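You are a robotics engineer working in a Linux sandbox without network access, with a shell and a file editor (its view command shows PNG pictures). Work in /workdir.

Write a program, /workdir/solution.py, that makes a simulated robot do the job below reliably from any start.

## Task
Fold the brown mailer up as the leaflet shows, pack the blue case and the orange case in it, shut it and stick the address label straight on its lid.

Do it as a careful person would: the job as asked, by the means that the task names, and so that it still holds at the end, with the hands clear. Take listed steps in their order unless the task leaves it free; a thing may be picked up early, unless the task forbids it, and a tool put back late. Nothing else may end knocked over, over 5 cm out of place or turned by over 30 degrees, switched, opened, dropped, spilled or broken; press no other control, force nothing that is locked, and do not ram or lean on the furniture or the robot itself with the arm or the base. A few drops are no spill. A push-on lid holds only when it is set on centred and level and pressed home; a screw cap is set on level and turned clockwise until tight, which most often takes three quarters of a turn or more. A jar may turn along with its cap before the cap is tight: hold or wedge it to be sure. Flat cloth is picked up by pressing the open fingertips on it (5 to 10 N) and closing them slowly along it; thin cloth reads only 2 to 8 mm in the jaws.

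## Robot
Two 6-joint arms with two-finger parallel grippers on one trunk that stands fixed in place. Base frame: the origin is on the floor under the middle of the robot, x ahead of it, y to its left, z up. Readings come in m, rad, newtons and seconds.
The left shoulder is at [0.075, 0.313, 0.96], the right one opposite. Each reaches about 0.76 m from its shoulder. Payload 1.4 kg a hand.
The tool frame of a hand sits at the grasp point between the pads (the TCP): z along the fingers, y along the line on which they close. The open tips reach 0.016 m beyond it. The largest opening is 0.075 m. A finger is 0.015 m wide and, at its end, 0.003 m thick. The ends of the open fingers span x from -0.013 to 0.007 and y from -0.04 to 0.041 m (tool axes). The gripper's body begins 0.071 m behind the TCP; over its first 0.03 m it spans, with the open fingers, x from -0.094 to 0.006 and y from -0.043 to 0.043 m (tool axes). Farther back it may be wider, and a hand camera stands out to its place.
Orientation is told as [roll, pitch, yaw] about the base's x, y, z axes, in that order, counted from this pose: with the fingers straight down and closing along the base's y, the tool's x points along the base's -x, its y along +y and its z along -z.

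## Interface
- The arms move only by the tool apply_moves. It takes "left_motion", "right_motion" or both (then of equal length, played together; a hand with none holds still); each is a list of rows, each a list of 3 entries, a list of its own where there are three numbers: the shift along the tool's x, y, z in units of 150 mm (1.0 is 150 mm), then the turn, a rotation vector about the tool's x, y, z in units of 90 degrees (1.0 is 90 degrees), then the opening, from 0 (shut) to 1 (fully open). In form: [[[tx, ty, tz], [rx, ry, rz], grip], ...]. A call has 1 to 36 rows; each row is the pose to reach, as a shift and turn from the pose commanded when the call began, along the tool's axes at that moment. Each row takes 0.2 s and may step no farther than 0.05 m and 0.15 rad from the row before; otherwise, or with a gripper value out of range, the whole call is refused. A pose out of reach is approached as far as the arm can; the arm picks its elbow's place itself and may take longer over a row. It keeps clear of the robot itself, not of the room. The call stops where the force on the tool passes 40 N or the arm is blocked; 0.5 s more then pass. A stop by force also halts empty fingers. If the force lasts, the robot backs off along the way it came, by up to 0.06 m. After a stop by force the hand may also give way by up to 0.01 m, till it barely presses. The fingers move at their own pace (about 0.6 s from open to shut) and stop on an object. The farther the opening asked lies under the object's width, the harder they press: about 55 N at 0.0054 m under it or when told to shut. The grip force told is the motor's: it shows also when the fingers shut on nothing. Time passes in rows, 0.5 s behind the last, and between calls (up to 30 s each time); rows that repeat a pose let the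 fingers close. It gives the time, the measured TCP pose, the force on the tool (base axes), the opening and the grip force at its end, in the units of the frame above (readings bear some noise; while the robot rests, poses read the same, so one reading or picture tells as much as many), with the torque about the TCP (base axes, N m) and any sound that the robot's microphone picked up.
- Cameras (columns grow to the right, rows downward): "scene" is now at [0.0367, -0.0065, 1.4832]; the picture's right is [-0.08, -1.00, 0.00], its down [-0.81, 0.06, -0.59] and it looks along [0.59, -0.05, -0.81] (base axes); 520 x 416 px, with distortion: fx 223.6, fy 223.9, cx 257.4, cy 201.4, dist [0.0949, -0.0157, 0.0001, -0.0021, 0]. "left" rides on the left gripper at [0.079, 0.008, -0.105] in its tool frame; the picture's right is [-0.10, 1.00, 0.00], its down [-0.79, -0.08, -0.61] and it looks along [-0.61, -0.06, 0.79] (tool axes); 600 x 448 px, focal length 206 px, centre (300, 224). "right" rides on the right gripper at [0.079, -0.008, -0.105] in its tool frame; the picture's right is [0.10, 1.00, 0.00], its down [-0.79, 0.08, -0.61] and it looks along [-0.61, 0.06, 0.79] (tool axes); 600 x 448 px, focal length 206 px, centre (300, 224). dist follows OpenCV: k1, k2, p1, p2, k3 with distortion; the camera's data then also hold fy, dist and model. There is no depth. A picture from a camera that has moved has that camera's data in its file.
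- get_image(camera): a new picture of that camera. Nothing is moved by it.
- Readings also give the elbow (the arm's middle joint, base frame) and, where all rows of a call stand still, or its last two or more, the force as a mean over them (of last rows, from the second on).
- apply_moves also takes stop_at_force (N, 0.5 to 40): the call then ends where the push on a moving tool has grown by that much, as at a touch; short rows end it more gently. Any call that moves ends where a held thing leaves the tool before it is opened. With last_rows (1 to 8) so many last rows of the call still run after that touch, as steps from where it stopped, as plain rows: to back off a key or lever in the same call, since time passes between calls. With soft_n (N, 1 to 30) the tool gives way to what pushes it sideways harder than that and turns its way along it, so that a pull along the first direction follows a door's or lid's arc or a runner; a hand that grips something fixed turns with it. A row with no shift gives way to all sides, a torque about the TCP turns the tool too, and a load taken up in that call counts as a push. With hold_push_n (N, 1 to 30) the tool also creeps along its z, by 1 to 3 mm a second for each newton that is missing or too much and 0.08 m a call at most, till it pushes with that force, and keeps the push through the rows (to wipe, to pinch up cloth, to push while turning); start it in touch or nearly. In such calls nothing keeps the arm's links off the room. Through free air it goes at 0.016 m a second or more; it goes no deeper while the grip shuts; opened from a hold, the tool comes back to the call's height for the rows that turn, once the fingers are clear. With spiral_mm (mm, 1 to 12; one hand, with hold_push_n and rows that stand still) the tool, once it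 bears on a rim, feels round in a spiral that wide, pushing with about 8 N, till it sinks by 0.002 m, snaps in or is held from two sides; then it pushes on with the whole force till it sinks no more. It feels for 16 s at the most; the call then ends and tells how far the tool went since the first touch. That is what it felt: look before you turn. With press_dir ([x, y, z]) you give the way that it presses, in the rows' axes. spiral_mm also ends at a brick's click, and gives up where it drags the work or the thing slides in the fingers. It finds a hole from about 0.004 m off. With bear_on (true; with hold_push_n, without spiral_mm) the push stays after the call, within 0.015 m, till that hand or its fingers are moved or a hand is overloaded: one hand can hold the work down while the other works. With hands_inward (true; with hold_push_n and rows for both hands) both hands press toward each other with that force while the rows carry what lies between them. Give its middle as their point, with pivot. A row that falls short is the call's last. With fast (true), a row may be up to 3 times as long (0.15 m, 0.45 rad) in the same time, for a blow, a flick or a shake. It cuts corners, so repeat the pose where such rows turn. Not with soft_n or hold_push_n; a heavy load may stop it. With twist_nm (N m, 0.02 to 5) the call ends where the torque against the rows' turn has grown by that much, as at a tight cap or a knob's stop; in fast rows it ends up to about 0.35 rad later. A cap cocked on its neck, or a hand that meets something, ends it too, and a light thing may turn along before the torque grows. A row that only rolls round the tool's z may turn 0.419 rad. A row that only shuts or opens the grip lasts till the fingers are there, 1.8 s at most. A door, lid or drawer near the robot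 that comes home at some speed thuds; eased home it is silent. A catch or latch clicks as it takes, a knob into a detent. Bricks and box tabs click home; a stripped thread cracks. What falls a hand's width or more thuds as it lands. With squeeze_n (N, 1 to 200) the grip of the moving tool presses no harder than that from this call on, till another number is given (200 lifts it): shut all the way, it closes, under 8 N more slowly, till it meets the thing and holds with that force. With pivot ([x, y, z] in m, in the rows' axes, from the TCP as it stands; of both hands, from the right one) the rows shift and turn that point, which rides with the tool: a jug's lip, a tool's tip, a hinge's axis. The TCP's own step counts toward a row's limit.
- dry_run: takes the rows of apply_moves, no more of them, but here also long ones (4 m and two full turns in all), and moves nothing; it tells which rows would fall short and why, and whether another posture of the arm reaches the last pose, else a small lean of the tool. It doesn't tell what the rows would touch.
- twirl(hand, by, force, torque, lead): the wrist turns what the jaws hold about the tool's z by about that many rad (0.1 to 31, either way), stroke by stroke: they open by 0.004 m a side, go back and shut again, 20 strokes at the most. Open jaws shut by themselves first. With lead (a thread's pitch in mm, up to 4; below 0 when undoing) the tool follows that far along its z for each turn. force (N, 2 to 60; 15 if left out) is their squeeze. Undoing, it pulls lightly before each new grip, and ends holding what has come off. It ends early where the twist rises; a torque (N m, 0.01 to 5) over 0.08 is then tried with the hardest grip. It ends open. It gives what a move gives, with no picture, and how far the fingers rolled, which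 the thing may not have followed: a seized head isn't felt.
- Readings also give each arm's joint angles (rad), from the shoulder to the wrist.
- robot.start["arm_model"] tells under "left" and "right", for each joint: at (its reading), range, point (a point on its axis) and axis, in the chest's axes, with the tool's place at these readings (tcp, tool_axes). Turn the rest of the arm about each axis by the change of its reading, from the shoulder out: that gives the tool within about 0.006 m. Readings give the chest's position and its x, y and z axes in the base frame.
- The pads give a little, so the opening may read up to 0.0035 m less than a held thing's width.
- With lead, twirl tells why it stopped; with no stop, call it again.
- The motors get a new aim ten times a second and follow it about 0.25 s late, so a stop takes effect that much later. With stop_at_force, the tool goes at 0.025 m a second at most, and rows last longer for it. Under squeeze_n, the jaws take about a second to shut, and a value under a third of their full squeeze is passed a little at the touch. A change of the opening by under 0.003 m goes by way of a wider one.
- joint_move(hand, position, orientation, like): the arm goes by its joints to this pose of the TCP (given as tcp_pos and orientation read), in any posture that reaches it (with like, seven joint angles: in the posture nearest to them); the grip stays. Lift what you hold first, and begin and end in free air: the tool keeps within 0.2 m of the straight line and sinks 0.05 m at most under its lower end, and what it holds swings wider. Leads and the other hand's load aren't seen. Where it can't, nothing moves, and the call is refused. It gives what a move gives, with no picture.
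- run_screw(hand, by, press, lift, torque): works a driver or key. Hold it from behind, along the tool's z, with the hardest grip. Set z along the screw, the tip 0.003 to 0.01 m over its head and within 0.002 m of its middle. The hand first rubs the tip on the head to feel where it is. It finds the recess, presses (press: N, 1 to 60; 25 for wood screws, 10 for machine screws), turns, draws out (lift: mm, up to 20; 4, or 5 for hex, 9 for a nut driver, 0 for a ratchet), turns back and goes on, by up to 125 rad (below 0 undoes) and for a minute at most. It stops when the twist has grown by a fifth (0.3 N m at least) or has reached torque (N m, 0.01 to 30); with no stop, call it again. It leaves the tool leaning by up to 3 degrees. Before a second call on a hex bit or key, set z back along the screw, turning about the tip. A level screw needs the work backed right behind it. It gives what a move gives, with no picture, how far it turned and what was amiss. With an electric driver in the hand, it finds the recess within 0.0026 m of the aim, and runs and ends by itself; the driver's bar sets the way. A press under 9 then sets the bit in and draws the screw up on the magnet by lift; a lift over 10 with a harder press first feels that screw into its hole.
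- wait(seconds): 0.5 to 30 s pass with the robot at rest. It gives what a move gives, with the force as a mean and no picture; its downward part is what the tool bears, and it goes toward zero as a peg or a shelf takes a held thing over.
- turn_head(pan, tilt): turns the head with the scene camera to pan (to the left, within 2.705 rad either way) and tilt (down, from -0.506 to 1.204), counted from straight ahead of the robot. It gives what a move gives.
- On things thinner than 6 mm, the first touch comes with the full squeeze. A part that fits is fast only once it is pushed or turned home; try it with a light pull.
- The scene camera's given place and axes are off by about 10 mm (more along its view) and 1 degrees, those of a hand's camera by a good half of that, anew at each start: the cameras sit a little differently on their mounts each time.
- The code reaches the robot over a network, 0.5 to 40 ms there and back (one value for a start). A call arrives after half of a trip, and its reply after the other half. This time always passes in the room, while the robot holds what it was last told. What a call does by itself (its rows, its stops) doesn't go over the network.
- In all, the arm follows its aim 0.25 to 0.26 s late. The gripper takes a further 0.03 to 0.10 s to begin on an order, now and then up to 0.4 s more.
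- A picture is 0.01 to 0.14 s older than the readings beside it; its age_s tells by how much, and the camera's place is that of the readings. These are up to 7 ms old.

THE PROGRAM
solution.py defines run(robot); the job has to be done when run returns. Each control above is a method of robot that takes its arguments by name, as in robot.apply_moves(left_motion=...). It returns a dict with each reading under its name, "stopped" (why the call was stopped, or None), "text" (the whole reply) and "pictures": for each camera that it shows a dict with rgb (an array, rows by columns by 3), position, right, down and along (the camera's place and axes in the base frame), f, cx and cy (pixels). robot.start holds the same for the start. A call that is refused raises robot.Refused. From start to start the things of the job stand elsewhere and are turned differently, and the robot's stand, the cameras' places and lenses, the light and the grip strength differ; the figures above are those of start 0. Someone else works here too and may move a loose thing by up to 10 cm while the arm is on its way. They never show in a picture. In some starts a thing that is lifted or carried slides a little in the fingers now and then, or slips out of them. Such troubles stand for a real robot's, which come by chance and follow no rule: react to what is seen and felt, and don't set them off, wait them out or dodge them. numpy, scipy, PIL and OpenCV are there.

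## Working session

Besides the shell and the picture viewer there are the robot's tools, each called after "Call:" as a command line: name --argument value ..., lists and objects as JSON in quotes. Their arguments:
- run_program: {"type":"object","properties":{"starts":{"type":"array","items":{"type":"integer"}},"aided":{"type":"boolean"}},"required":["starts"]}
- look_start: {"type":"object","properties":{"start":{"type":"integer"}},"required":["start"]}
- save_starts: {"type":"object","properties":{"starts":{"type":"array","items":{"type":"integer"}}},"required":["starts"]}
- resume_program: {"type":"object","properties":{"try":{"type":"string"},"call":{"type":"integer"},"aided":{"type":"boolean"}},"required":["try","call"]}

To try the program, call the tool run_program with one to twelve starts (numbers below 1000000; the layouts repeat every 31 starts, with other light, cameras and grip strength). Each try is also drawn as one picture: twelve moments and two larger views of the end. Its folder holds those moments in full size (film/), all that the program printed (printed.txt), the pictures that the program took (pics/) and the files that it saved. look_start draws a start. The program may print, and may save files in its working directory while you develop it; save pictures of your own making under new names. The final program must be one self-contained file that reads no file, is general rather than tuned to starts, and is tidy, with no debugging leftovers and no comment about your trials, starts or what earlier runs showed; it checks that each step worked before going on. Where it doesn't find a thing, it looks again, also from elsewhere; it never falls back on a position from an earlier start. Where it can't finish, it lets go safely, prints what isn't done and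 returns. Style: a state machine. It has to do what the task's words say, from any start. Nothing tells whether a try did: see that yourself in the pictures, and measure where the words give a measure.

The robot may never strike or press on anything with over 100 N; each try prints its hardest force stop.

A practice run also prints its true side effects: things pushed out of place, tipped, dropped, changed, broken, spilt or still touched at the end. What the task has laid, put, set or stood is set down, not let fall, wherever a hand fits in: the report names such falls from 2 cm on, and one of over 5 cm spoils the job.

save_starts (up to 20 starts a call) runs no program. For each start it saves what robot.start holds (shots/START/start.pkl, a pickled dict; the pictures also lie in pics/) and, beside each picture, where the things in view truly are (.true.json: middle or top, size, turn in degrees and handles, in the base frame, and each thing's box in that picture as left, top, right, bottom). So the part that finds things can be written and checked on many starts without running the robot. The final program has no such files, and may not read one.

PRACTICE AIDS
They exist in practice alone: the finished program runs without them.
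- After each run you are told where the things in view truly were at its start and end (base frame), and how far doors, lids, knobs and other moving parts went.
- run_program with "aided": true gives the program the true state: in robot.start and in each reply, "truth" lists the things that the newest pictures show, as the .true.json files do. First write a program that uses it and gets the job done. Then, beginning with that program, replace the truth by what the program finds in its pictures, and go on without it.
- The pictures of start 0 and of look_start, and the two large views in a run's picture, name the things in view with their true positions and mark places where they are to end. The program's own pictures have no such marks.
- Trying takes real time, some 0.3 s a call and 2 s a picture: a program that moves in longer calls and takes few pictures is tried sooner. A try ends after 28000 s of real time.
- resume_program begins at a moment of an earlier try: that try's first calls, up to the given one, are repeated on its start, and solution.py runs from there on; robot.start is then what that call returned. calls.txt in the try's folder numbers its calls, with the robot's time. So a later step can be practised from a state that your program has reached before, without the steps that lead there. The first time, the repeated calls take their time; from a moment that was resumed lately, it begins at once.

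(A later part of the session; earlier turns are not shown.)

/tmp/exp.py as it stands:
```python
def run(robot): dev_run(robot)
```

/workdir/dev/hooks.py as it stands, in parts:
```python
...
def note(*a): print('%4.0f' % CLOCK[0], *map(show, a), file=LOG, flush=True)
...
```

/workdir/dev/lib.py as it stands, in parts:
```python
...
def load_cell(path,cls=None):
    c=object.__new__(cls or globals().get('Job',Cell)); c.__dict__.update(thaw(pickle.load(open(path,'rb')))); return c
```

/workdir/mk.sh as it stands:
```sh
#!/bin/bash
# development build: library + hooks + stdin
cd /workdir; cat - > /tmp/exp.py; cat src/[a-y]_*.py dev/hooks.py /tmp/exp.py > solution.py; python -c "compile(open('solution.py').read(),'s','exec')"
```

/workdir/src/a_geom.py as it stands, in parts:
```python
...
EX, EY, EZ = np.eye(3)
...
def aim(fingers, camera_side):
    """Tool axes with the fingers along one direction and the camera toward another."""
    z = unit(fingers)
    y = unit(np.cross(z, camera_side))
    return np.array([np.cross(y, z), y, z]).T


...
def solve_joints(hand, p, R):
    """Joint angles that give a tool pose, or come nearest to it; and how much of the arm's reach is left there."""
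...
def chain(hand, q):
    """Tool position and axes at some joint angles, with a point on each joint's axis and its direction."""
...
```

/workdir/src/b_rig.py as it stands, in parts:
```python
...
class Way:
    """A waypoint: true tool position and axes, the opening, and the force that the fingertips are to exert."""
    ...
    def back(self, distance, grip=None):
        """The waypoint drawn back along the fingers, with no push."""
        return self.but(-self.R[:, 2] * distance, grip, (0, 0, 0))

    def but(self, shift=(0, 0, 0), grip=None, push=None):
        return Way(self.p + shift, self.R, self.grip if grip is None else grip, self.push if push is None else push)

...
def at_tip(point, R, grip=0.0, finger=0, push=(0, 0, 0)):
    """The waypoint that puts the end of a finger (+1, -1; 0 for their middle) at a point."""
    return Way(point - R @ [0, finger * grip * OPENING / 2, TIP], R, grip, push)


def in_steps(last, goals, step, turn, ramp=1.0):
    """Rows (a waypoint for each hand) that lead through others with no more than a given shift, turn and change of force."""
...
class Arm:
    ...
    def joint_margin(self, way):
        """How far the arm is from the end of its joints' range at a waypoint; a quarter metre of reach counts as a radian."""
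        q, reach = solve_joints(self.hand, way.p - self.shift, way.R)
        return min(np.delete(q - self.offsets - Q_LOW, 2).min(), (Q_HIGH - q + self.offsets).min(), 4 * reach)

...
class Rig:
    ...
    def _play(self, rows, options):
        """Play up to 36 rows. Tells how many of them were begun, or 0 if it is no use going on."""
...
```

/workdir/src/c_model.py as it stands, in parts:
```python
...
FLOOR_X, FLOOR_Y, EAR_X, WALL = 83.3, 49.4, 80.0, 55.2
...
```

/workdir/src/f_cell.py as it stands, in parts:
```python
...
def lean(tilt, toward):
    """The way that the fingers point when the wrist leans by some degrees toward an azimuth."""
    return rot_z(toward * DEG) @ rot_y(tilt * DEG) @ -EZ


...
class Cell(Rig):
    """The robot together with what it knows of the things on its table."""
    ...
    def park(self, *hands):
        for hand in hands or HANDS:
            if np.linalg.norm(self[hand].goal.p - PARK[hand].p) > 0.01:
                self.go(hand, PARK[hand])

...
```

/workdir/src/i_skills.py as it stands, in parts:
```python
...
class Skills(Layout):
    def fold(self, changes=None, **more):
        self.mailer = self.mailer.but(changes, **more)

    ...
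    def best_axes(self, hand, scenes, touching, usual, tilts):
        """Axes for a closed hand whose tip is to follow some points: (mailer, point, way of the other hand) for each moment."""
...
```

```bash
cd /workdir; cat src/i_skills.py
```

```text
# ---------------------------------------------------------------- small skills that the steps share

class Moved(Trouble):
    """A thing isn't where it was a moment ago."""


def apart(a, b):
    """About how far the rim of a thing is from where it was."""
    return np.linalg.norm(a.middle - b.middle) + 0.1 * abs(wrap(a["yaw"] - b["yaw"], 360)) * DEG


class Skills(Layout):
    def fold(self, changes=None, **more):
        self.mailer = self.mailer.but(changes, **more)

    def measure(self, free=None, cameras=("scene",), guesses=None):
        """Lay the mailer as it is believed to be onto new pictures, and keep the result if it fits them.
        guesses gives, for folds that are in doubt, the angles to try."""
        views = [self.look(camera) for camera in cameras]
        for panel, angles in (guesses or {}).items():
            self.mailer = max((self.mailer.but({panel: a}) for a in angles), key=lambda m: sum(view.filling(m) for view in views))
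        fit = Fit(self.mailer, views, LOOSE | (free or {}))
        if fit.share < 0.7:
            m = self.mailer
            rough, _ = search(views[0], m, views[0].evidence("card"), range(-40, 41, 5), (m["x"] - 0.13, m["x"] + 0.13), (m["y"] - 0.13, m["y"] + 0.13))
            fit = max(fit, Fit(rough, views, LOOSE | (free or {})), key=lambda fit: fit.count)
        dev_fit(self, fit, free, views)  #DEV
        if fit.share < 0.5 or fit.count < 25:
            raise Trouble("the mailer doesn't look as it should")
        self.mailer = fit.thing
        return self.mailer

    def confirm(self, free=None):
        """Make sure that the mailer has stayed in its place while the hands came near."""
        before = self.mailer
        if apart(self.measure(free), before) > 0.012:
            raise Moved("the mailer has been moved")
        return self.mailer

    def best_axes(self, hand, scenes, touching, usual, tilts):
        """Axes for a closed hand whose tip is to follow some points: (mailer, point, way of the other hand) for each moment."""
        spaces = [self.space(hand, m, other) for m, _, other in scenes]

        def gaps(R):
            ways = [at_tip(point, R) for _, point, _ in scenes]
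            for way, (m, _, _) in zip(ways, scenes):
                yield min(0.2 * self[hand].joint_margin(way), clearing(way, m, touching[0]) + 0.008)
            for space, way in zip(spaces, ways):
                yield min(gap + 0.014 * (name in touching) for name, gap in space.gaps(way).items())

        R, room = best_of([(0.003 * np.linalg.norm(R - usual), R) for _, R in leanings(tilts)], gaps, 0.012)
        note("axes", hand, touching[0], "room %.0f off %.0f" % (room * 1000, np.linalg.norm(rotvec(usual.T @ R)) / DEG))  #DEV
        if room < -0.004:
            raise Trouble("the %s hand has no room at the %s" % (hand, touching[0]))
        return R

    def press_on(self, way, hand, force):
        """Come down on a waypoint gently from just above it, and bear on it."""
        self.run(hand, way.but(EZ * 0.01), way.but(EZ * 0.004), way, way.but(push=-2 * EZ), way.but(push=-force * EZ), step=0.008, ramp=3)

    def ease(self, hand):
        """Take the push off a hand; gives its waypoint."""
        way = self[hand].goal.but(push=(0, 0, 0))
        self.run(hand, way, ramp=5)
        return way

    def lift_off(self, hand, height=0.03):
        self.run(hand, self.ease(hand).but(EZ * height))

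    def let_go(self, hand, grip, distance):
        way = self.ease(hand)
        self.run(hand, way.but(grip=grip), rest=1, squeeze_n=200)
        self.run(hand, way.back(distance, grip))

    def shut(self, hand, squeeze=200, way=None):
        """Close the jaws; gives the millimetres that are left between them."""
        self.run(hand, (way or self[hand].goal).but(grip=0), rest=2, squeeze_n=squeeze)
        return self[hand].gap * 1000

    def follow(self, hand, steps, limit):
        """Lead a hand through (waypoint, panel axes) pairs, adding up to a limit the force that its lag shows to be missing."""
        extra = np.zeros(3)
        for way, Q in steps:
            self.run(hand, way.but(push=way.push + Q @ extra), step=0.015)
            extra += 0.7 * Q.T @ self[hand].stiffness(way) @ (way.tip - self[hand].tip())
            extra *= min(1, limit / np.linalg.norm(extra))

    def overbend(self, hand, panel, spot, top, force, usual, tilts, other_states=(), counter=None):
        """Push a small panel round its crease with the closed fingertips, far enough for it to stay upright."""
        m = self.mailer

        def on(angle, m=m):
            return m.but({panel: angle}).on(panel, *spot, -4.5)

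        angles = (-30, 0, 35, 70, 105, 135, top)
        scenes = [(state.but({panel: max(a, 0)}), on(a, state)[0], None) for state in (m, *other_states) for a in angles]
        R = self.best_axes(hand, scenes, (panel, "lid") if "wing" in panel else (panel,), m.R @ usual, tilts)

        def way(angle, share=0.0):
            point, Q = on(angle)
            return at_tip(point, R, push=Q[:, 2] * force * share)

        self.go(hand, way(-33))
        self.run(hand, way(-5), way(12, 0.8), way(30, 1), step=0.012)
        self.follow(hand, [(way(a, 1), on(a)[1]) for a in (60, 90, 120, 140, top, top)], limit=2)
        if counter:
            self.run(OTHER[hand], counter)
        self.wait(2)
        dev_moved(self, {}, True)  #DEV
        if counter:
            self.run(OTHER[hand], counter.but(push=-3 * EZ))
        self.run(hand, way(130, 0.4), way(100), way(70), way(70).back(0.03), step=0.015)
        self.fold({panel: 90})

    def take_side(self, hand, down=12):
        way = side_grip(self.mailer, hand, 0.45)
        self.go(hand, way.back(0.075))
        self.run(hand, way, step=0.02)
        if not 5 < self.shut(hand, 50) < 16:
            raise Trouble("the %s hand didn't get hold of the side wall" % hand)
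        self.run(hand, way.but(grip=0, push=-down * EZ), ramp=5)

    def carry_box(self, to):
        """Set the box down elsewhere with the left hand, which holds its side."""
        start, end = side_grip(self.mailer, "left"), side_grip(to, "left")
        self.run("left", start, start.but(EZ * 0.012), end.but(EZ * 0.012), end, end.but(push=-4 * EZ), ramp=5, step=0.02)
        self.fold(x=to["x"], y=to["y"], yaw=to["yaw"])

    # ------------------------------------------------------------ the cases

    def spot_case(self, name):
        """Find a case with the scene camera, and failing that with the left hand's from above the table."""
        case = self.find_case(name, self.look())
        if case is None:
            self.park()
            case = self.find_case(name, self.look())
        for x, y in ((0.35, 0.3), (0.45, 0.1)):
            if case is None:
                self.go("left", Way([x, y, 1.0], DOWN @ rot_y(-0.5), 1.0))
                case = self.find_case(name, self.look("left"))
        if case is None:
            raise Trouble("the %s case isn't to be seen" % name)
        self.cases[name] = case

    def facing(self, name, case):
        """A case named from the end at which the left hand has more room, and that room."""
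        ends = [case.but(yaw=case["yaw"] + turn) for turn in (0, 180)]
        return max(((end, self.case_room(name, end, self.mailer)) for end in ends), key=lambda pair: pair[1])

    def check_case(self, name, case):
        """See from close by where a case lies exactly."""
        seen = self.find_case(name, self.look("left"), (case["x"] - 0.03, case["x"] + 0.03), (case["y"] - 0.03, case["y"] + 0.03))
        if seen:
            seen = seen.but(yaw=case["yaw"] + wrap(seen["yaw"] - case["yaw"], 180))
        if not seen or apart(seen, case) > 0.025:
            raise Moved("the %s case has been moved" % name)
        self.cases[name] = seen
        return seen

    def pull_case(self, name):
        """Draw a case that is hard to take hold of to a better place, with both fingertips on its top."""
        case, space = self.cases[name], self.space("left", but=(name, "other arm"))
        home = np.degrees(np.arctan2(*(shoulder("left") - case.middle)[1::-1]))
        things, rim = self.obstacles([name]).values(), rim_points(self.mailer, 0.01)

        def way(place, R, up=0.0, push=(0, 0, 0)):
            return at_tip(place.at(0, 0, 17) + EZ * up, rot_z((place["yaw"] - case["yaw"]) * DEG) @ R, 0.42, push=push)

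        def gaps(option):
            R, place = option
            yield space.gap(way(case, R)) - 0.002
            yield space.gap(way(case, R, 0.04)) - 0.002
            yield space.gap(way(place, R)) - 0.002
            for step in (case.toward(place, t) for t in (0.4, 0.7, 1)):
                yield min(step.distance(rim).min(), *(thing.distance(rim_points(step) - EZ * 0.006).min() for thing in things)) + 0.004
            yield place["x"] - self.bench.edge - 0.035
            yield self.facing(name, place)[1] - 0.004

        axes = [(1e-4 * tilt, aim(lean(tilt, home + side), rot_z((home + side) * DEG)[:, 0])) for tilt in (25, 40, 55) for side in (0, -30, 30)]
        places = [(0.03 * far + 5e-5 * (abs(turn) + abs(side)), case.but(x=case["x"] + far * np.cos((home + side) * DEG), y=case["y"] + far * np.sin((home + side) * DEG), yaw=case["yaw"] + turn))
                  for far in (0.03, 0.06, 0.09, 0.13, 0.17) for side in (0, -35, 35, -70, 70) for turn in (0, -30, 30)]
        (R, place), room = best_of([(a + b, (R, place)) for a, R in axes for b, place in places], gaps, 0.01)
        note("pull", name, case, place, "room %.0f" % (room * 1000))  #DEV
        if room < -0.004:
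            raise Trouble("the %s case is out of reach" % name)
        self.go("left", way(case, R, 0.04))
        seen = self.check_case(name, case)
        case, place = seen, place.but(yaw=seen["yaw"] + place["yaw"] - case["yaw"])
        self.press_on(way(case, R), "left", 6)
        drag = 2.7 * unit(place.middle - case.middle) - 6 * EZ
        self.run("left", *[way(case.toward(place, t), R, push=drag) for t in np.linspace(0, 1, 6)], step=0.015, rest=1)
        self.run("left", way(place, R, push=-6 * EZ), way(place, R), way(place, R, 0.05))
        self.cases[name] = place
        self.cases[name] = self.find_case(name, self.look("left"), (place["x"] - 0.06, place["x"] + 0.06), (place["y"] - 0.06, place["y"] + 0.06)) or place

    def take_case(self, name):
        """Close the left hand on a case; gives the case as it lies in the grip."""
        for _ in range(3):
            case, room = self.facing(name, self.cases[name])
            if room > 0.004:
                break
            self.pull_case(name)
        self.go("left", case_grip(case, 0.9).but(EZ * 0.05))
        case = self.check_case(name, case)
        self.run("left", case_grip(case, 0.9), step=0.015)
        if not 38 < self.shut("left", 35) < 48:
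            self.run("left", case_grip(case, 1.0), rest=1, squeeze_n=200)
            self.run("left", case_grip(case, 1.0).but(EZ * 0.06))
            raise Moved("the left hand missed the %s case" % name)
        del self.cases[name]
        return case

    def move_case(self, name, place):
        case = self.take_case(name)
        start, end = (case_grip(c, 0).but(EZ * 0.028) for c in (case, place))
        self.run("left", start, *self.space("left").line(start, end), step=0.03)
        self.run("left", end.but(-EZ * 0.022), case_grip(place, 0).but(push=-1.5 * EZ), step=0.01, rest=1)
        self.run("left", case_grip(place, 0.9), rest=1, squeeze_n=200)
        self.run("left", case_grip(place, 0.9).but(EZ * 0.05))
        self.cases[name] = place

    # ------------------------------------------------------------ sliding the flat blank

    def slide_stroke(self, to, force=6):
        """Slide the blank to another place under one fingertip of each hand."""
        m = self.mailer
        spots = [(x * s, y) for s in (1, -1) for x, y in ((110, 0), (110, 30), (110, -30), (170, 0), (100, -75), (55, -75), (100, 75),
                                                          (50, 130), (50, 175), (95, 160), (40, 222), (55, 0))] + [(0, -70), (0, 222), (0, 150)]

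        def way(hand, spot, t, z=3, down=0, drag=0):
            here, ahead = (blank_between(m, to, k).at(*spot, z) for k in (t, t + 0.01))
            return at_tip(here, aim(lean(20, SIDE[hand] * 135), -EX), push=down * (drag * unit(ahead - here + 1e-9) - EZ))

        def room(hand, spot):
            space, ways = self.space(hand, but=("mailer", "other arm")), [way(hand, spot, t) for t in (0, 0.5, 1)]
            return min(min(space.gap(w, ["table"]), w.tip[0] - self.bench.edge - 0.005) for w in ways)

        def spread(pair):
            return min(0.28, *((way("left", pair[0], t).p - way("right", pair[1], t).p)[1] for t in (0, 0.5, 1)))

        usable = [[spot for spot in spots if room(hand, spot) > 0.012] for hand in HANDS]
        pair = max(((a, b) for a in usable[0] for b in usable[1]), key=spread, default=None)
        if pair is None or spread(pair) < 0.1:
            raise Trouble("the hands find no places on the blank to slide it by")
        chosen = dict(zip(HANDS, pair))
        for hand in sorted(HANDS, key=lambda h: SIDE[h] * (self[h].goal.p - way(h, chosen[h], 0).p)[1]):
            self.go(hand, way(hand, chosen[hand], 0, 35))
        m = self.confirm()
        n = int(max(np.linalg.norm(way(h, chosen[h], 1).p - way(h, chosen[h], 0).p) for h in HANDS) / 0.014) + 2
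        self.run_both({h: [way(h, s, 0, 18), way(h, s, 0, 8), way(h, s, 0), way(h, s, 0, down=force)] for h, s in chosen.items()}, step=0.012)
        self.run_both({h: [way(h, s, t, down=force, drag=0.62) for t in np.linspace(0, 1, n)] for h, s in chosen.items()}, rest=1)
        self.run_both({h: [way(h, s, 1, down=force), way(h, s, 1), way(h, s, 1, 40)] for h, s in chosen.items()}, ramp=3)
        self.mailer = to
        self.measure({"x": 0.01, "y": 0.01, "yaw": 5})
```

```bash
cd /workdir; for s in 8 4; do echo "== $s"; ./l $s | awk '/STATE crease_back/,/FAIL/' | cut -c1-150 | head -62; done
```

```text
== 8
 271 STATE crease_back #148 at <x 448 y 87 yaw -73 plate 82 front 3 lid 0> back 74 front 6 lbe -5 lo 5 cpu 34
 276   .hold_front r(-29 -72 131) lag(2 1 2) g2.5 back 69 front 9 lid 6 | m -27 -69 13 t78
 277   .hold_front r(44 46 120) lag(2 1 -2) g2.5 back 74 lid 2 | m 2 12 -6 t76
 278   .hold_front r(43 64 120) lag(1 4 -1) g2.5 back 82 | m 1 19 2 t83
 279   .hold_front r(43 93 117) lag(1 6 2) g2.5 back 98 | m 0 27 1 t98
 280   .hold_front r(41 118 106) lag(-1 8 1) g2.5 back 116 front 3 lo 2 | m -3 26 -2 t116
 281   .hold_front r(41 134 87) lag(-2 4 -3) g2.5 back 133 front -2 | m -3 18 -6 t134
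 282   .hold_front r(40 145 78) lag(-2 -0 5) g2.5 back 137 front 2 | m -2 12 -1 t141
 283   .hold_front r(40 155 70) lag(-3 1 10) g2.5 back 139 lid 10 | m -2 10 6 t149
 306   .hold_front r(43 72 126) lag(0 2 -1) g2.5 back 96 lbe 0 lid 1 | m 2 -33 32 t99
 310   .hold_front r(40 156 98) lag(4 1 -3) g2.5 back 73 front -1 | m -9 69 -16 79d t52
 314   .hold_front r(41 -47 20) lag(-1 2 -3) g2.5 front 91 | m -0 -14 -47 0d
 314   fit n201/0.83 m 2 -3 -0 1d back 73(73) lid -0(1) front 90(91)
 314 grasp [44.3 18.1 33.8]
 314 STATE left_ears #161 at <x 451 y 54 yaw -72 front 90 back 73 lid -0> back 73 front 91 cpu 34
 315   .hold_front r(45 -51 18) lag(1 -2 -1) g2.5  | m 2 -3 -0 1d
 315 axes left left back ear room 1 off 12
 325   .overbend l(-110 46 30) lag(0 -1 0) g0.0 lbe 14 | m 2 -3 1 1d
 326   .follow l(-105 35 31) lag(-4 1 -3) g0.0 lbe 32 | m 2 -3 -0 1d
 326   .follow l(-92 37 36) lag(-6 9 -1) g0.0 back 92 lbe 52 | m 2 -3 -0 1d
 327   .follow l(-80 47 35) lag(-10 19 -1) g0.0  | m 7 -1 -0 1d
 328    >> the right forearm leant on something, up to 5 N
 328   .follow l(-73 52 34) lag(-13 19 -0) g0.0 lbe 46 | m 10 -0 -0 -0d
 329    >> the right forearm leant on something, up to 6 N
 329   .follow l(-66 58 34) lag(-12 17 1) g0.0 lw -3 | m 16 2 -0 -1d
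 330    >> the right forearm leant on something, up to 6 N
 330   .follow l(-65 58 34) lag(-12 17 2) g0.0  | m 16 2 -0 -1d
 332    >> the right forearm leant on something, up to 6 N
 332   .overbend  | m 17 3 -0 -1d
 334    >> the right forearm leant on something, up to 6 N
 334   .overbend l(-111 19 58) lag(2 -2 -0) g0.0 lbe 24 | m 15 1 -0 -0d
 334 axes left left front ear room 10 off 36
 338   .go l(-102 -73 28) lag(0 -2 -1) g0.0 back 82 | m 15 1 -0 -0d
 339   .overbend l(-108 -39 28) lag(1 -1 -0) g0.0 lfe 15 | m 15 1 -0 -0d
 340   .follow l(-101 -27 28) lag(0 -3 0) g0.0 lfe 34 | m 15 1 -0 -0d
 341   .follow l(-86 -21 27) lag(-0 -4 -1) g0.0 lfe 58 | m 15 1 -0 -0d
 342   .follow l(-68 -21 27) lag(2 -3 -0) g0.0 lfe 98 | m 15 1 -0 -0d
 343   .follow l(-59 -22 27) lag(2 2 -0) g0.0 lfe 118 | m 15 1 -0 -0d
 343   .follow l(-52 -28 30) lag(2 4 2) g0.0 lfe 142 | m 15 1 -0 -0d
 344   .follow l(-54 -31 28) lag(-0 0 -0) g0.0 lfe 145 | m 15 1 -0 -0d
 347   .overbend  | m 15 1 -0 -0d
 349   .overbend l(-108 -14 54) lag(1 0 1) g0.0 lfe 82 | m 15 1 -0 -0d
 349   fit n131/0.66 m 2 -3 -0 1d back 80(82) lid 1(1)
 349 STATE left_side #183 at <x 459 y 43 yaw -73 front 92 back 80 lid 1> back 82 front 92 lbe 24 lfe 82 lo 4 cpu 37
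 355   .ease r(33 -49 23) lag(1 3 3) g2.5  | m -6 -1 1 1d t1
 356   .under_side r(33 -48 62) lag(1 4 3) g2.5 back 77 front 67 | m -7 -5 21 1d t24
 357   .under_side l(-181 -23 12) lag(0 -3 -1) g0.0  | m -7 -5 21 1d t24
 359   .under_side l(-171 -12 45) lag(2 -4 0) g0.0 r(36 -48 18) lag(3 4 -2) g2.5 back 56 front 90 lbe 32 li 10 lo 22 lt 11 | m -6 2 -0 0d
 359   fit n80/0.35 m -8 -3 -0 0d back 79(56) lo 21(22) li 2(10)
 359 FAIL Trouble("the mailer doesn't look as it should") [('left_side', 1955), ('measure', 1476)] back 56 front 90 lbe 32 lfe 82 li 10 lo 22 lt 11
== 4
 224 STATE crease_back #121 at <x 425 y 58 yaw -66 plate 82 front 3 lid 0> back 78 front 5 lbe -5 lo 5 cpu 26
 229   .hold_front r(-53 -37 123) lag(3 0 -4) g2.4 back 70 front 10 lid 5 | m -41 -35 5 t75
 230   .hold_front r(44 46 119) lag(0 1 -1) g2.4 back 72 lid 1 | m 1 15 -7 t73
 231   .hold_front r(45 63 120) lag(1 4 2) g2.4 back 80 | m 1 21 2 t81
 232   .hold_front r(43 91 118) lag(-0 5 4) g2.4 back 96 | m 0 29 0 t96
 233   .hold_front r(40 118 106) lag(-4 10 3) g2.4 back 116 front 2 | m -4 27 -2 t116
 234   .hold_front r(41 133 85) lag(-3 5 -4) g2.4 back 134 front -5 | m -2 16 -7 t135
 235   .hold_front r(41 145 77) lag(-2 1 5) g2.4 back 137 front -1 lid 6 | m -1 12 -1 t143
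 236   .hold_front r(41 154 69) lag(-3 1 11) g2.4 back 139 lid 12 | m -1 10 6 t151
 259   .hold_front r(44 69 122) lag(0 -1 -3) g2.4 back 98 lid 1 | m 3 -33 27 t99
 263   .hold_front r(64 114 97) lag(1 -2 -2) g2.4 back 73 | m 5 67 -16 37d t48
 266   .hold_front r(41 -46 21) lag(-2 3 1) g2.4 front 90 | m -1 -12 -47 -1d
 266   fit n184/0.79 m 4 0 -0 -1d back 75(73) lid -1(0) front 89(90)
 266 grasp [46.2 19.6 32. ]
 266 STATE left_ears #134 at <x 437 y 53 yaw -113 front 89 back 75 lid -1> back 73 front 90 lbe -5 cpu 26
 267   .hold_front r(49 -49 20) lag(2 0 -1) g2.4  | m 4 0 -0 0d
 267 axes left left back ear room 1 off 11
 272   .go l(-106 80 24) lag(-3 3 2) g0.0 back 71 | m 5 1 -0 -1d
 274   .overbend l(-108 47 29) lag(2 0 -1) g0.0 lbe 14 lo 0 lt 0 | m 5 1 1 -1d
 275   .follow l(-106 43 36) lag(-5 9 2) g0.0 front 94 | m 4 -1 4 0d t4
 276   .follow l(-102 40 41) lag(-16 13 5) g0.0 back 101 front 97 | m 4 -1 6 0d t7
 276   .follow l(-88 46 39) lag(-18 18 3) g0.0 back 103 front 90 | m 5 -0 1 -1d
 277   .follow l(-85 50 39) lag(-25 17 5) g0.0  | m 7 2 1 -2d
 278   .follow l(-80 60 37) lag(-27 20 5) g0.0 back 102 lbe 4 | m 9 4 -0 -3d
 279   .follow l(-80 60 37) lag(-27 20 5) g0.0  | m 9 4 -0 -3d
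 281   .overbend  | m 9 4 -0 -3d
 283   .overbend l(-113 20 58) lag(-1 0 1) g0.0 lo 3 | m 6 -1 -0 0d
 283 axes left left front ear room 10 off 7
 287   .go l(-101 -73 26) lag(1 -3 -3) g0.0 back 82 | m 6 -1 -0 0d
 289   .overbend l(-108 -35 25) lag(2 3 -3) g0.0 lfe 33 | m 7 -1 -0 0d
 290   .follow l(-104 -14 17) lag(-3 11 -11) g0.0 lfe 60 | m 7 -1 -0 0d
 290   .follow l(-91 -6 16) lag(-5 12 -11) g0.0 lfe 79 | m 7 -1 -0 0d
 292   .follow l(-74 -19 23) lag(-4 -1 -4) g0.0 lfe 108 | m 7 -1 -0 0d
 292   .follow l(-61 -29 31) lag(-1 -5 4) g0.0 lfe 141 | m 7 -1 -0 0d
 293   .follow l(-53 -35 30) lag(0 -4 2) g0.0 lfe 159 | m 7 -1 -0 0d
 294   .follow l(-53 -34 29) lag(1 -3 1) g0.0 lfe 156 | m 7 -1 -0 0d
 296   .overbend  | m 7 -1 -0 0d
 298   .overbend l(-135 44 18) lag(-21 56 -33) g0.0 lfe 88 | m 7 -1 -0 0d
 298   fit n133/0.63 m 6 0 -0 0d back 81(82) lid 1(0)
 298 STATE left_side #156 at <x 436 y 52 yaw -113 front 92 back 81 lid 1> back 82 front 91 lfe 88 cpu 28
 305   .ease r(45 -48 23) lag(-0 -0 2) g2.4  | m 4 2 1 0d t1
 306   .under_side r(46 -48 61) lag(1 0 -0) g2.4 back 78 front 68 | m 5 -1 20 -1d t23
 307   .under_side l(-182 -22 10) lag(-1 -2 -3) g0.0  | m 5 -1 20 -1d t23
 309   .under_side l(-174 -10 39) lag(-0 -2 -5) g0.0 r(49 -43 20) lag(4 5 -1) g2.4 front 90 li 12 lt 32 | m 6 8 1 -2d
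 309   fit n130/0.60 m 4 0 1 -1d back 76(77) lo 12(3) li 1(12)
 312   .stand_side l(-78 -11 100) lag(9 -3 -2) g0.0  | m 4 0 1 -1d
 315   .left_side l(-203 -9 75) lag(1 -1 -1) g0.0 li -1 lt 22 | m 4 0 1 0d
 315 axes left left wing room 3 off 130
 323   .go l(-83 74 76) lag(1 1 -2) g0.0 back 70 | m 4 0 -0 0d
 325   .nudge_back l(-88 43 90) lag(0 -4 -2) g0.0  | m 4 0 -0 0d
 327   .nudge_back l(-149 121 87) lag(-11 43 -1) g0.0  | m 4 0 -0 0d
 334   .left_side l(-169 -10 51) lag(-0 -2 -1) g0.0  | m 4 0 -0 0d
 337   .stand_side l(-78 -12 99) lag(9 -4 -3) g0.0  | m 4 0 -0 0d
 338   .roll_side l(-55 -15 91) lag(10 -7 -5) g0.0  | m 4 0 -0 0d
 339   .roll_side l(-59 -19 70) lag(12 -11 -10) g44.7  | m 4 0 -0 0d
 340   .roll_side l(-65 -23 54) lag(9 -15 -14) g59.3  | m 4 0 -0 0d
 342   .roll_side l(-64 -25 44) lag(8 -17 -14) g58.6  | m 4 0 -0 0d
 343   .roll_side l(-63 -26 31) lag(7 -18 -17) g52.5  | m 4 0 -0 0d
 344   .roll_side l(-62 -26 21) lag(5 -18 -17) g39.2  | m 4 0 -0 0d
 345   .roll_side l(-72 -20 13) lag(-1 -12 -11) g31.6  | m 4 0 -0 0d
 346   .roll_side l(-75 -15 8) lag(-1 -7 -8) g26.0  | m 4 0 -0 0d
 349   .seat_side l(-80 -2 12) lag(0 -2 -5) g2.3  | m 4 0 -0 0d
```

```bash
cd /workdir; for s in 0 3 5 6 1 9 10; do echo "== $s"; ./l $s | awk '/STATE left_ears/,/axes left left front ear/' | grep -v ">>" | cut -c1-130 | head -10; done
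```

```text
== 0
 299 STATE left_ears #140 at <x 437 y 52 yaw -78 front 90 back 74 lid -1> back 73 front 90 lbe -5 cpu 33
 300   .hold_front r(45 -50 19) lag(1 -1 -1) g2.2  | m 4 -2 -0 -0d
 300 axes left left back ear room 2 off 12
 308   .go l(-107 82 26) lag(-4 4 5) g0.0 lbe 1 | m 4 -2 -0 -0d
 309   .overbend l(-109 44 31) lag(1 -3 1) g0.0 back 91 lbe 17 | m 3 -2 -0 1d
 310   .follow l(-105 37 33) lag(-4 4 -1) g0.0 lbe 31 | m 3 -2 1 1d
 311   .follow l(-89 34 36) lag(-3 7 0) g0.0 lbe 72 | m 4 -2 -0 1d
 312   .follow l(-72 35 37) lag(-2 7 1) g0.0 back 85 lbe 126 | m 4 -2 -0 1d
 312   .follow l(-60 39 36) lag(0 6 2) g0.0 back 75 lbe 143 | m 4 -2 -0 1d
 313   .follow l(-54 44 32) lag(-0 4 -1) g0.0 back 68 lbe 158 lo 2 | m 4 -2 -0 1d
== 3
 321 STATE left_ears #156 at <x 433 y -74 yaw -78 front 90 back 75 lid -0> back 74 front 91 lbe -4 cpu 39
 322   .hold_front r(47 -50 18) lag(0 -1 -0) g2.1  | m 4 -1 -0 -1d
 322 axes left left back ear room 7 off 148
 333   .go l(-113 87 21) lag(-10 10 -0) g0.2 lbe -2 | m 4 -1 -0 -1d
 334   .overbend l(-111 49 32) lag(-1 3 2) g0.2 lbe 19 lo 1 | m 4 -1 -0 -1d
 335   .follow l(-108 42 33) lag(-8 9 -1) g0.2 lbe 28 | m 4 -1 -0 -1d
 336   .follow l(-84 29 40) lag(2 2 5) g0.2 back 88 lbe 84 | m 4 -1 1 -1d
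 337   .follow l(-67 31 39) lag(3 4 3) g0.2 lbe 124 | m 4 -1 -0 -1d
 338   .follow l(-61 36 37) lag(-1 3 3) g0.2 back 77 lbe 138 | m 4 -1 -0 -1d
 338   .follow l(-54 41 33) lag(-0 1 1) g0.2 back 70 lbe 156 | m 4 -1 -0 -1d
== 5
 350 STATE left_ears #175 at <x 374 y -22 yaw -92 front 90 back 74 lid -0> back 73 front 91 lbe -5 cpu 34
 351   .hold_front r(46 -50 18) lag(2 -1 -1) g2.0  | m 0 -1 -0 1d
 351 axes left left back ear room 1 off 12
 358   .go l(-103 78 19) lag(-1 -0 -2) g0.0 lbe 1 | m 0 -1 -0 1d
 359   .overbend l(-109 48 32) lag(1 1 2) g0.0 back 92 lbe 15 | m 0 -1 -0 1d
 360   .follow l(-104 36 32) lag(-3 2 -2) g0.0 lbe 35 lo 2 | m 0 -1 -0 1d
 361   .follow l(-89 32 37) lag(-3 5 1) g0.0 lbe 71 | m 0 -1 -0 1d
 362   .follow l(-69 31 37) lag(1 2 1) g0.0 back 78 lbe 121 | m 0 -1 1 1d
 363   .follow l(-61 37 36) lag(-1 4 2) g0.0 back 75 lbe 139 | m 0 -1 -0 1d
 364   .follow l(-54 44 34) lag(-0 4 2) g0.0 back 69 lbe 153 | m 0 -1 -0 1d
== 6
 294 STATE left_ears #149 at <x 393 y 31 yaw -86 front 90 back 75 lid -1> back 74 front 90 lbe 2 cpu 30
 296   .hold_front r(45 -51 17) lag(1 -2 -1) g2.3  | m -1 1 -0 1d
 296 axes left left back ear room 3 off 10
 305   .overbend l(-108 46 32) lag(2 -0 1) g0.0 back 92 lbe 18 | m -1 1 -0 1d
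 306   .follow l(-103 36 32) lag(-3 2 -2) g0.0 lbe 34 | m -1 1 -0 1d
 307   .follow l(-87 30 35) lag(-1 3 -0) g0.0 lbe 76 | m -1 1 -0 1d
 308   .follow l(-70 32 37) lag(-1 5 2) g0.0 back 86 lbe 123 | m -1 1 -0 1d
 308   .follow l(-58 35 36) lag(2 2 2) g0.0 back 78 lbe 140 | m -1 1 -0 1d
 309   .follow l(-52 40 34) lag(1 -0 2) g0.0 back 74 lbe 151 | m -1 1 -0 1d
 310   .follow l(-53 40 33) lag(1 0 1) g0.0  | m -1 1 -0 1d
== 1
 290 STATE left_ears #135 at <x 420 y 27 yaw -92 front 90 back 74 lid -1> back 74 front 90 lbe -5 cpu 33
 291   .hold_front r(46 -51 19) lag(1 -2 -1) g2.2  | m 7 3 -0 -0d
 291 axes left left back ear room 2 off 12
 297   .go l(-105 78 20) lag(-2 -0 -2) g0.0 lbe 1 | m 7 3 -0 -0d
 299   .overbend l(-109 45 31) lag(1 -1 1) g0.0 lbe 14 lo 1 | m 7 2 1 -0d
 300   .follow l(-108 42 33) lag(-7 8 -1) g0.0 back 99 | m 7 2 1 1d t1
 300   .follow l(-96 43 41) lag(-10 16 5) g0.0 back 101 | m 7 2 1 -0d
 301   .follow l(-84 47 42) lag(-14 19 7) g0.0  | m 10 4 1 -1d
 302   .follow l(-78 55 39) lag(-18 22 4) g0.0 lbe 6 | m 14 5 -0 -2d
 303   .follow l(-73 61 34) lag(-19 21 2) g0.0 lw -3 | m 15 5 -0 -3d
== 9
 316 STATE left_ears #160 at <x 435 y 55 yaw -106 front 90 back 75 lid -1> back 74 front 91 lbe -5 cpu 38
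 318   .hold_front r(47 -50 16) lag(1 -1 -2) g2.3  | m -4 -1 -0 1d
 318 axes left left back ear room 3 off 10
 323   .go l(-103 80 24) lag(-0 2 2) g0.0 lbe 1 | m -4 -1 -0 1d
 324   .overbend l(-108 47 29) lag(1 0 -2) g0.0 lbe 18 lo 2 | m -4 -1 1 1d
 326   .follow l(-103 37 33) lag(-3 4 -1) g0.0 front 94 lbe 29 | m -4 -1 2 1d t2
 326   .follow l(-97 37 39) lag(-11 10 3) g0.0 lbe 35 | m -4 -1 2 1d t2
 327   .follow l(-88 44 38) lag(-19 17 3) g0.0 back 94 | m -3 -0 -0 1d
 328   .follow l(-80 51 39) lag(-20 18 5) g0.0 lbe 39 | m -2 -0 -0 -0d
 329   .follow l(-72 58 38) lag(-19 18 5) g0.0 lbe 36 | m -1 0 -0 -1d
== 10
 331 STATE left_ears #160 at <x 388 y 52 yaw -106 front 89 back 75 lid -0> back 74 front 91 lbe 2 cpu 39
 332   .hold_front r(44 -51 18) lag(1 -2 -2) g2.0  | m 1 2 1 1d
 332 axes left left back ear room 3 off 10
 339   .overbend l(-108 47 32) lag(2 0 1) g0.0 back 94 lbe 16 lo 2 | m 1 2 1 1d
 340   .follow l(-104 41 35) lag(-4 8 1) g0.0 back 99 | m 1 2 3 1d t2
 341   .follow l(-100 40 39) lag(-14 13 3) g0.0 front 94 | m 1 1 3 1d t3
 342   .follow l(-82 47 41) lag(-12 19 6) g0.0 back 101 front 92 | m 2 1 1 1d
 343   .follow l(-72 50 42) lag(-12 17 8) g0.0  | m 2 1 1 -0d
 344   .follow l(-66 57 38) lag(-13 17 6) g0.0 lw -3 | m 3 1 -0 -0d
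 344   .follow l(-66 56 38) lag(-13 16 6) g0.0  | m 3 1 -0 -0d
```

```bash
cd /workdir; ls runs/097_start4 | head -30; grep -nE " (29[0-9]|28[89])\.[0-9]" runs/097_start4/calls.txt | cut -c1-260 | head -12; cat dev/lib.py; ./l 4 | grep -E "solved|station"
```

```text
at_clear_cases.pkl
at_crease_back.pkl
at_left_ears.pkl
at_left_side.pkl
at_look_round.pkl
at_pinch_side.pkl
at_raise_floor.pkl
at_slide_blank.pkl
at_take_front.pkl
calls.txt
film
film.png
fit_26.pkl
fit_32.pkl
fit_33.pkl
fit_34.pkl
fit_35.pkl
fit_36.pkl
fit_37.pkl
fit_38.pkl
fit_39.pkl
fit_40.pkl
fit_41.pkl
fit_42.pkl
log.txt
pics
printed.txt
solution.py
views.pkl
147:147 288.6 s apply_moves
148:148 289.6 s apply_moves
149:149 290.5 s apply_moves
150:150 291.5 s apply_moves
151:151 292.2 s apply_moves
152:152 293.0 s apply_moves
153:153 293.7 s apply_moves
154:154 296.3 s wait
155:155 298.5 s apply_moves
156:156 298.6 s get_image
import sys,os,glob,pickle,json,time
exec(compile(''.join(open(f).read() for f in sorted(glob.glob('/workdir/src/[a-y]_*.py')))+open('/workdir/dev/hooks.py').read().replace("open('log.txt', 'a')","sys.stdout"),'lib','exec'))
def overlay(view,things,scale=1,crop=None):
    im=cv2.resize(np.uint8(np.clip(view.rgb[...,::-1]*(0.7+0.3*view.open[...,None]),0,255)),None,fx=scale,fy=scale,interpolation=cv2.INTER_CUBIC); U=[]
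    for t,col in things:
        i,p,n=skyline(view,t,rim_of(t)); u=(view.project(carried(t.slabs(),i,p))+.5)*scale-.5 if len(i) else []; U+=list(u)
        for q in u: cv2.circle(im,tuple(np.int32(q*8)),5,col,-1,cv2.LINE_AA,3)
    if crop and U:
        U=np.array(U); c=(U.min(0)+U.max(0))/2; s=max(np.ptp(U[:,0])/crop[0],np.ptp(U[:,1])/crop[1])*1.25; s=max(s,.6)
        im=cv2.warpAffine(im,np.array([[1/s,0,crop[0]/2-c[0]/s],[0,1/s,crop[1]/2-c[1]/s]]),crop,flags=cv2.INTER_AREA)
    elif crop: im=cv2.resize(im,crop)
    return im
def sheet(ims,n=5,f='/workdir/my/a.png',names=None):
    ims=[i.copy() for i in ims]
    for i,t in zip(ims,names or []): cv2.putText(i,str(t),(3,14),0,.45,(0,255,0),1)
    while len(ims)%n: ims.append(ims[0]*0)
    cv2.imwrite(f,np.vstack([np.hstack(ims[i:i+n]) for i in range(0,len(ims),n)]))
def rundir(n): return sorted(glob.glob('/workdir/runs/%03d_*'%n[0]+str(n[1]) if isinstance(n,tuple) else '/workdir/runs/%03d_*'%n))[0]
def load_views(d):
    out=[]
    with open(d+'/views.pkl','rb') as f:
        while True:
            try: r=pickle.load(f)
            except EOFError: return out
            v=object.__new__(View); v.__dict__.update(r['view']); v.rgb=np.float32(cv2.imdecode(v.rgb,-1)); v.open=np.float32(cv2.imdecode(v.open,-1)); r['view']=v; out.append(r)
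def load_cell(path,cls=None):
    c=object.__new__(cls or globals().get('Job',Cell)); c.__dict__.update(thaw(pickle.load(open(path,'rb')))); return c
 101 solved rms 1.00 (([ 0.2, -1.2, -0.1,  6.3,  1.4,  0. ]), ([25.4, -0.4, -6.2])) (([ 0.2, -1.6,  0.6, -3.8, -0.5,  0.3]), ([-8.9,  0.2, -0.2]))
 101 station scoop <x 430 y 80 yaw -91> room 25
 101 station handover <x 420 y 70 yaw -65> room 25
 101 station raising <x 425 y 55 yaw -66> room -4
 101 station creasing <x 385 y 153 yaw -150> room 25
 101 station left <x 432 y 50 yaw -113> room 16
 101 station right <x 380 y 220 yaw -85> room 23
 101 station closing <x 470 y 85 yaw -78> room 25
```

```bash
cd /workdir; cat > /tmp/a.py <<'E'
exec(open('dev/lib.py').read())
np.set_printoptions(precision=2)
c=load_cell('runs/097_start4/at_left_ears.pkl')
c.fold({'left back ear':90})
m=c.mailer; hand='left'; panel='left front ear'; s=-1;k=-1
spot=(s*(EAR_X+31),k*(FLOOR_Y+27))
on=lambda a,m=m: m.but({panel:a}).on(panel,*spot,-4.5)
usual = aim(lean(40, 90 - 90 * s - 25 * k * s), -s * EX)
scenes=[(m.but({panel:max(a,0)}),on(a)[0],None) for a in (-30,0,35,70,105,135,158)]
R=c.best_axes(hand,scenes,(panel,),m.R@usual,(20,30,40,50,60))
for a in (-33,0,30,60,90,120,158,70):
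    w=at_tip(on(a)[0],R); print(a,solve_joints(hand,w.p-c[hand].shift,w.R),'%.2f'%c[hand].joint_margin(w))
w=w.back(.03); print(solve_joints(hand,w.p-c[hand].shift,w.R),c[hand].joint_margin(w), w.p, R)
E
python /tmp/a.py; cat dev/show.py
```

```text
   0 axes left left front ear room 10 off 7
-33 (array([0.03, 1.08, 1.29, 1.33, 1.13, 1.05]), np.float64(0.06626618697879166)) 0.27
0 (array([0.03, 1.15, 1.14, 1.41, 1.13, 1.04]), np.float64(0.04832717903506173)) 0.19
30 (array([0.05, 1.22, 1.  , 1.48, 1.12, 1.06]), np.float64(0.03394144995372306)) 0.14
60 (array([0.07, 1.26, 0.9 , 1.52, 1.11, 1.08]), np.float64(0.02508836329885339)) 0.10
90 (array([0.11, 1.27, 0.89, 1.51, 1.09, 1.12]), np.float64(0.02383207667285986)) 0.10
120 (array([0.14, 1.23, 0.96, 1.46, 1.07, 1.15]), np.float64(0.030464868979056592)) 0.12
158 (array([0.17, 1.15, 1.13, 1.36, 1.06, 1.18]), np.float64(0.047637716631856675)) 0.19
70 (array([0.09, 1.27, 0.89, 1.52, 1.1 , 1.1 ]), np.float64(0.023773359581460263)) 0.10
(array([0.06, 1.33, 0.67, 1.69, 1.11, 1.07]), np.float64(0.008982281159762961)) -0.04328505084052685 [0.48 0.17 0.8 ] [[-0.25 -0.83 -0.49]
 [-0.77  0.48 -0.41]
 [ 0.58  0.28 -0.77]]
import sys,glob,cv2,numpy as np,os
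# usage: show.py runprefix [names...|last N] ; hand pictures turned upright
d=sorted(glob.glob(f'/workdir/runs/{int(sys.argv[1]):03d}_*'))[0]
fs=sorted(glob.glob(d+'/pics/*.png'))
a=sys.argv[2:]
if a[0]=='last': fs=fs[-int(a[1]):]
elif a[0]=='film': fs=sorted(glob.glob(d+'/film/*.png'))
else: fs=[f for n in a for f in fs if int(os.path.basename(f).split('_')[0])==int(n)]
ims=[]
for f in fs:
    im=cv2.imread(f)
    if 'scene' in f or 'film' in f:
        h,w=im.shape[:2]; im=cv2.resize(im[int(h*.27):int(h*.27)+int(w*.44*448/600),int(w*.28):int(w*.72)],(600,448),interpolation=cv2.INTER_CUBIC)
    else: im=cv2.rotate(im,cv2.ROTATE_180)
    cv2.putText(im,os.path.basename(f)[:-4],(3,18),0,0.6,(0,255,0),2); ims.append(im)
n=2 if len(ims) in(2,4) else min(3,len(ims))
while len(ims)%n: ims.append(ims[0]*0)
o=np.vstack([np.hstack(ims[i:i+n]) for i in range(0,len(ims),n)])
if o.shape[1]>1500: o=cv2.resize(o,None,fx=0.8,fy=0.8,interpolation=cv2.INTER_AREA)
cv2.imwrite('/workdir/my/a.png',o)
```

```bash
cd /workdir; ./mk.sh <<'E'
def run(robot):
    np.set_printoptions(precision=3)
    c=Cell(robot); c.park("right","left")
    for base in ([0.05,0.5,1.3,0,1.11,1.07],[0.06,1.05,0.67,0,1.11,1.07]):
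      for q4 in (1.1,1.3,1.4,1.46,1.52):
        q=np.array(base); q[3]=q4
        p,R=chain('left',q); a=c['left']
        rows=in_steps({'left':Way(*a.told,0)},[{'left':Way(p,R,0)}],0.03,0.1)
        c._play(rows[:36],{})
        note(q, np.array(c.reply['left_joint angles']), (a.read[0]-p)*1000, c.reply['stopped'])
E
```

```text
(no output)
```

Call:
run_program --starts '[4]'

```text
start 4: the program crashed; ended at 5 s after 2 calls; force stops 0; side effects: none; picture: runs/098_start4/film.png
truly, at the start (base frame, m): brown mailer middle [0.353, 0.104, 0.741], turned -111.0 degrees; blue case middle [0.313, 0.351, 0.748], turned -69.0 degrees; brown mailer inside top [0.356, 0.102, 0.743], turned -111.0 degrees; orange case middle [0.542, 0.278, 0.748], turned -74.0 degrees; address label middle [0.406, -0.263, 0.815], turned -56.0 degrees; brown mailer right inner wall middle [0.291, -0.057, 0.741], turned to -0.0 degrees (shut 90.0, open 0.0); brown mailer right wall top middle [0.302, -0.029, 0.741], turned to -0.0 degrees (shut 90.0, open 0.0); brown mailer right outer wall middle [0.313, 0.0, 0.741], turned to -0.0 degrees (shut 90.0, open 0.0); brown mailer right front ear middle [0.246, 0.036, 0.741], turned to -0.0 degrees (shut 90.0, open 0.0); brown mailer left inner wall middle [0.414, 0.264, 0.741], turned to -0.0 degrees (shut 90.0, open 0.0); brown mailer left wall top middle [0.403, 0.236, 0.741], turned to -0.0 degrees (shut 90.0, open 0.0); brown mailer right back ear middle [0.387, -0.018, 0.741], turned to 0.0 degrees (shut 90.0, open 0.0); brown mailer left front ear middle [0.318, 0.225, 0.741], turned to -0.0 degrees (shut 90.0, open 0.0); brown mailer left outer wall middle [0.392, 0.207, 0.741], turned to -0.0 degrees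 (shut 90.0, open 0.0); brown mailer front wall middle [0.281, 0.131, 0.741], turned to 0.0 degrees (shut 90.0, open 0.0); brown mailer back wall middle [0.425, 0.076, 0.741], turned to -0.0 degrees (shut 90.0, open 0.0)
truly, at the end (base frame, m): brown mailer middle [0.353, 0.104, 0.741], turned -111.0 degrees; blue case middle [0.313, 0.351, 0.748], turned -69.0 degrees; brown mailer inside top [0.356, 0.102, 0.743], turned -111.0 degrees; orange case middle [0.542, 0.278, 0.748], turned -74.0 degrees; address label middle [0.406, -0.263, 0.815], turned -56.0 degrees; yellow lead middle [0.313, 0.562, 0.743]; green lead middle [0.397, 0.562, 0.743]; brown mailer left inner wall middle [0.414, 0.264, 0.741], turned to -0.0 degrees (shut 90.0, open 0.0); brown mailer left front ear middle [0.318, 0.225, 0.741], turned to -0.0 degrees (shut 90.0, open 0.0); label feeder middle [0.446, -0.237, 0.777], turned -56.0 degrees; brown mailer left wall top middle [0.403, 0.236, 0.741], turned to -0.0 degrees (shut 90.0, open 0.0); brown mailer left outer wall middle [0.392, 0.207, 0.741], turned to -0.0 degrees (shut 90.0, open 0.0); green knurled adaptor middle [0.46, -0.625, 0.767], turned -90.0 degrees; yellow plug middle [0.29, 0.688, 0.747], turned 5.0 degrees; yellow plug middle [0.336, 0.688, 0.747], turned 1.0 degrees; green plug middle [0.374, 0.688, 0.747], turned 177.0 degrees
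truly, parts that move: brown mailer right inner wall turns from 90 (shut) to 0 (open) degrees: -0 at the start, -0 to -0 on the way, -0 at the end; brown mailer right wall top turns from 90 (shut) to 0 (open) degrees: -0 at the start, -0 to -0 on the way, -0 at the end; brown mailer right outer wall turns from 90 (shut) to 0 (open) degrees: -0 at the start, -0 to -0 on the way, -0 at the end; brown mailer right front ear turns from 90 (shut) to 0 (open) degrees: -0 at the start, -0 to -0 on the way, -0 at the end; brown mailer left inner wall turns from 90 (shut) to 0 (open) degrees: -0 at the start, -0 to -0 on the way, -0 at the end; brown mailer left wall top turns from 90 (shut) to 0 (open) degrees: -0 at the start, -0 to -0 on the way, -0 at the end; brown mailer right back ear turns from 90 (shut) to 0 (open) degrees: 0 at the start, 0 to 0 on the way, 0 at the end; brown mailer left front ear turns from 90 (shut) to 0 (open) degrees: -0 at the start, -0 to -0 on the way, -0 at the end
Traceback (most recent call last):
  File "solution.py", line 2259, in run
    p,R=chain('left',q); a=c['left']
    ^^^
ValueError: too many values to unpack (expected 2)
```

```bash
cd /workdir; ./l 4; cat runs/098*/printed.txt | tail -5
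```

```text
/workdir/runs/098_start4
  File "solution.py", line 2259, in run
    p,R=chain('left',q); a=c['left']
    ^^^
ValueError: too many values to unpack (expected 2)
```

```bash
cd /workdir; ./mk.sh <<'E'
def run(robot):
    np.set_printoptions(precision=3)
    c=Cell(robot); c.park("right","left")
    for base in ([0.05,0.5,1.3,0,1.11,1.07],[0.06,1.05,0.67,0,1.11,1.07]):
      for q4 in (1.1,1.3,1.4,1.46,1.52):
        q=np.array(base); q[3]=q4
        p,R=chain('left',q)[:2]; a=c['left']
        rows=in_steps({'left':Way(*a.told,0)},[{'left':Way(p,R,0)}],0.03,0.1)
        c._play(rows[:36],{})
        note(q, np.array(c.reply['left_joint angles']), (a.read[0]-p)*1000, c.reply['stopped'])
E
```

```text
(no output)
```

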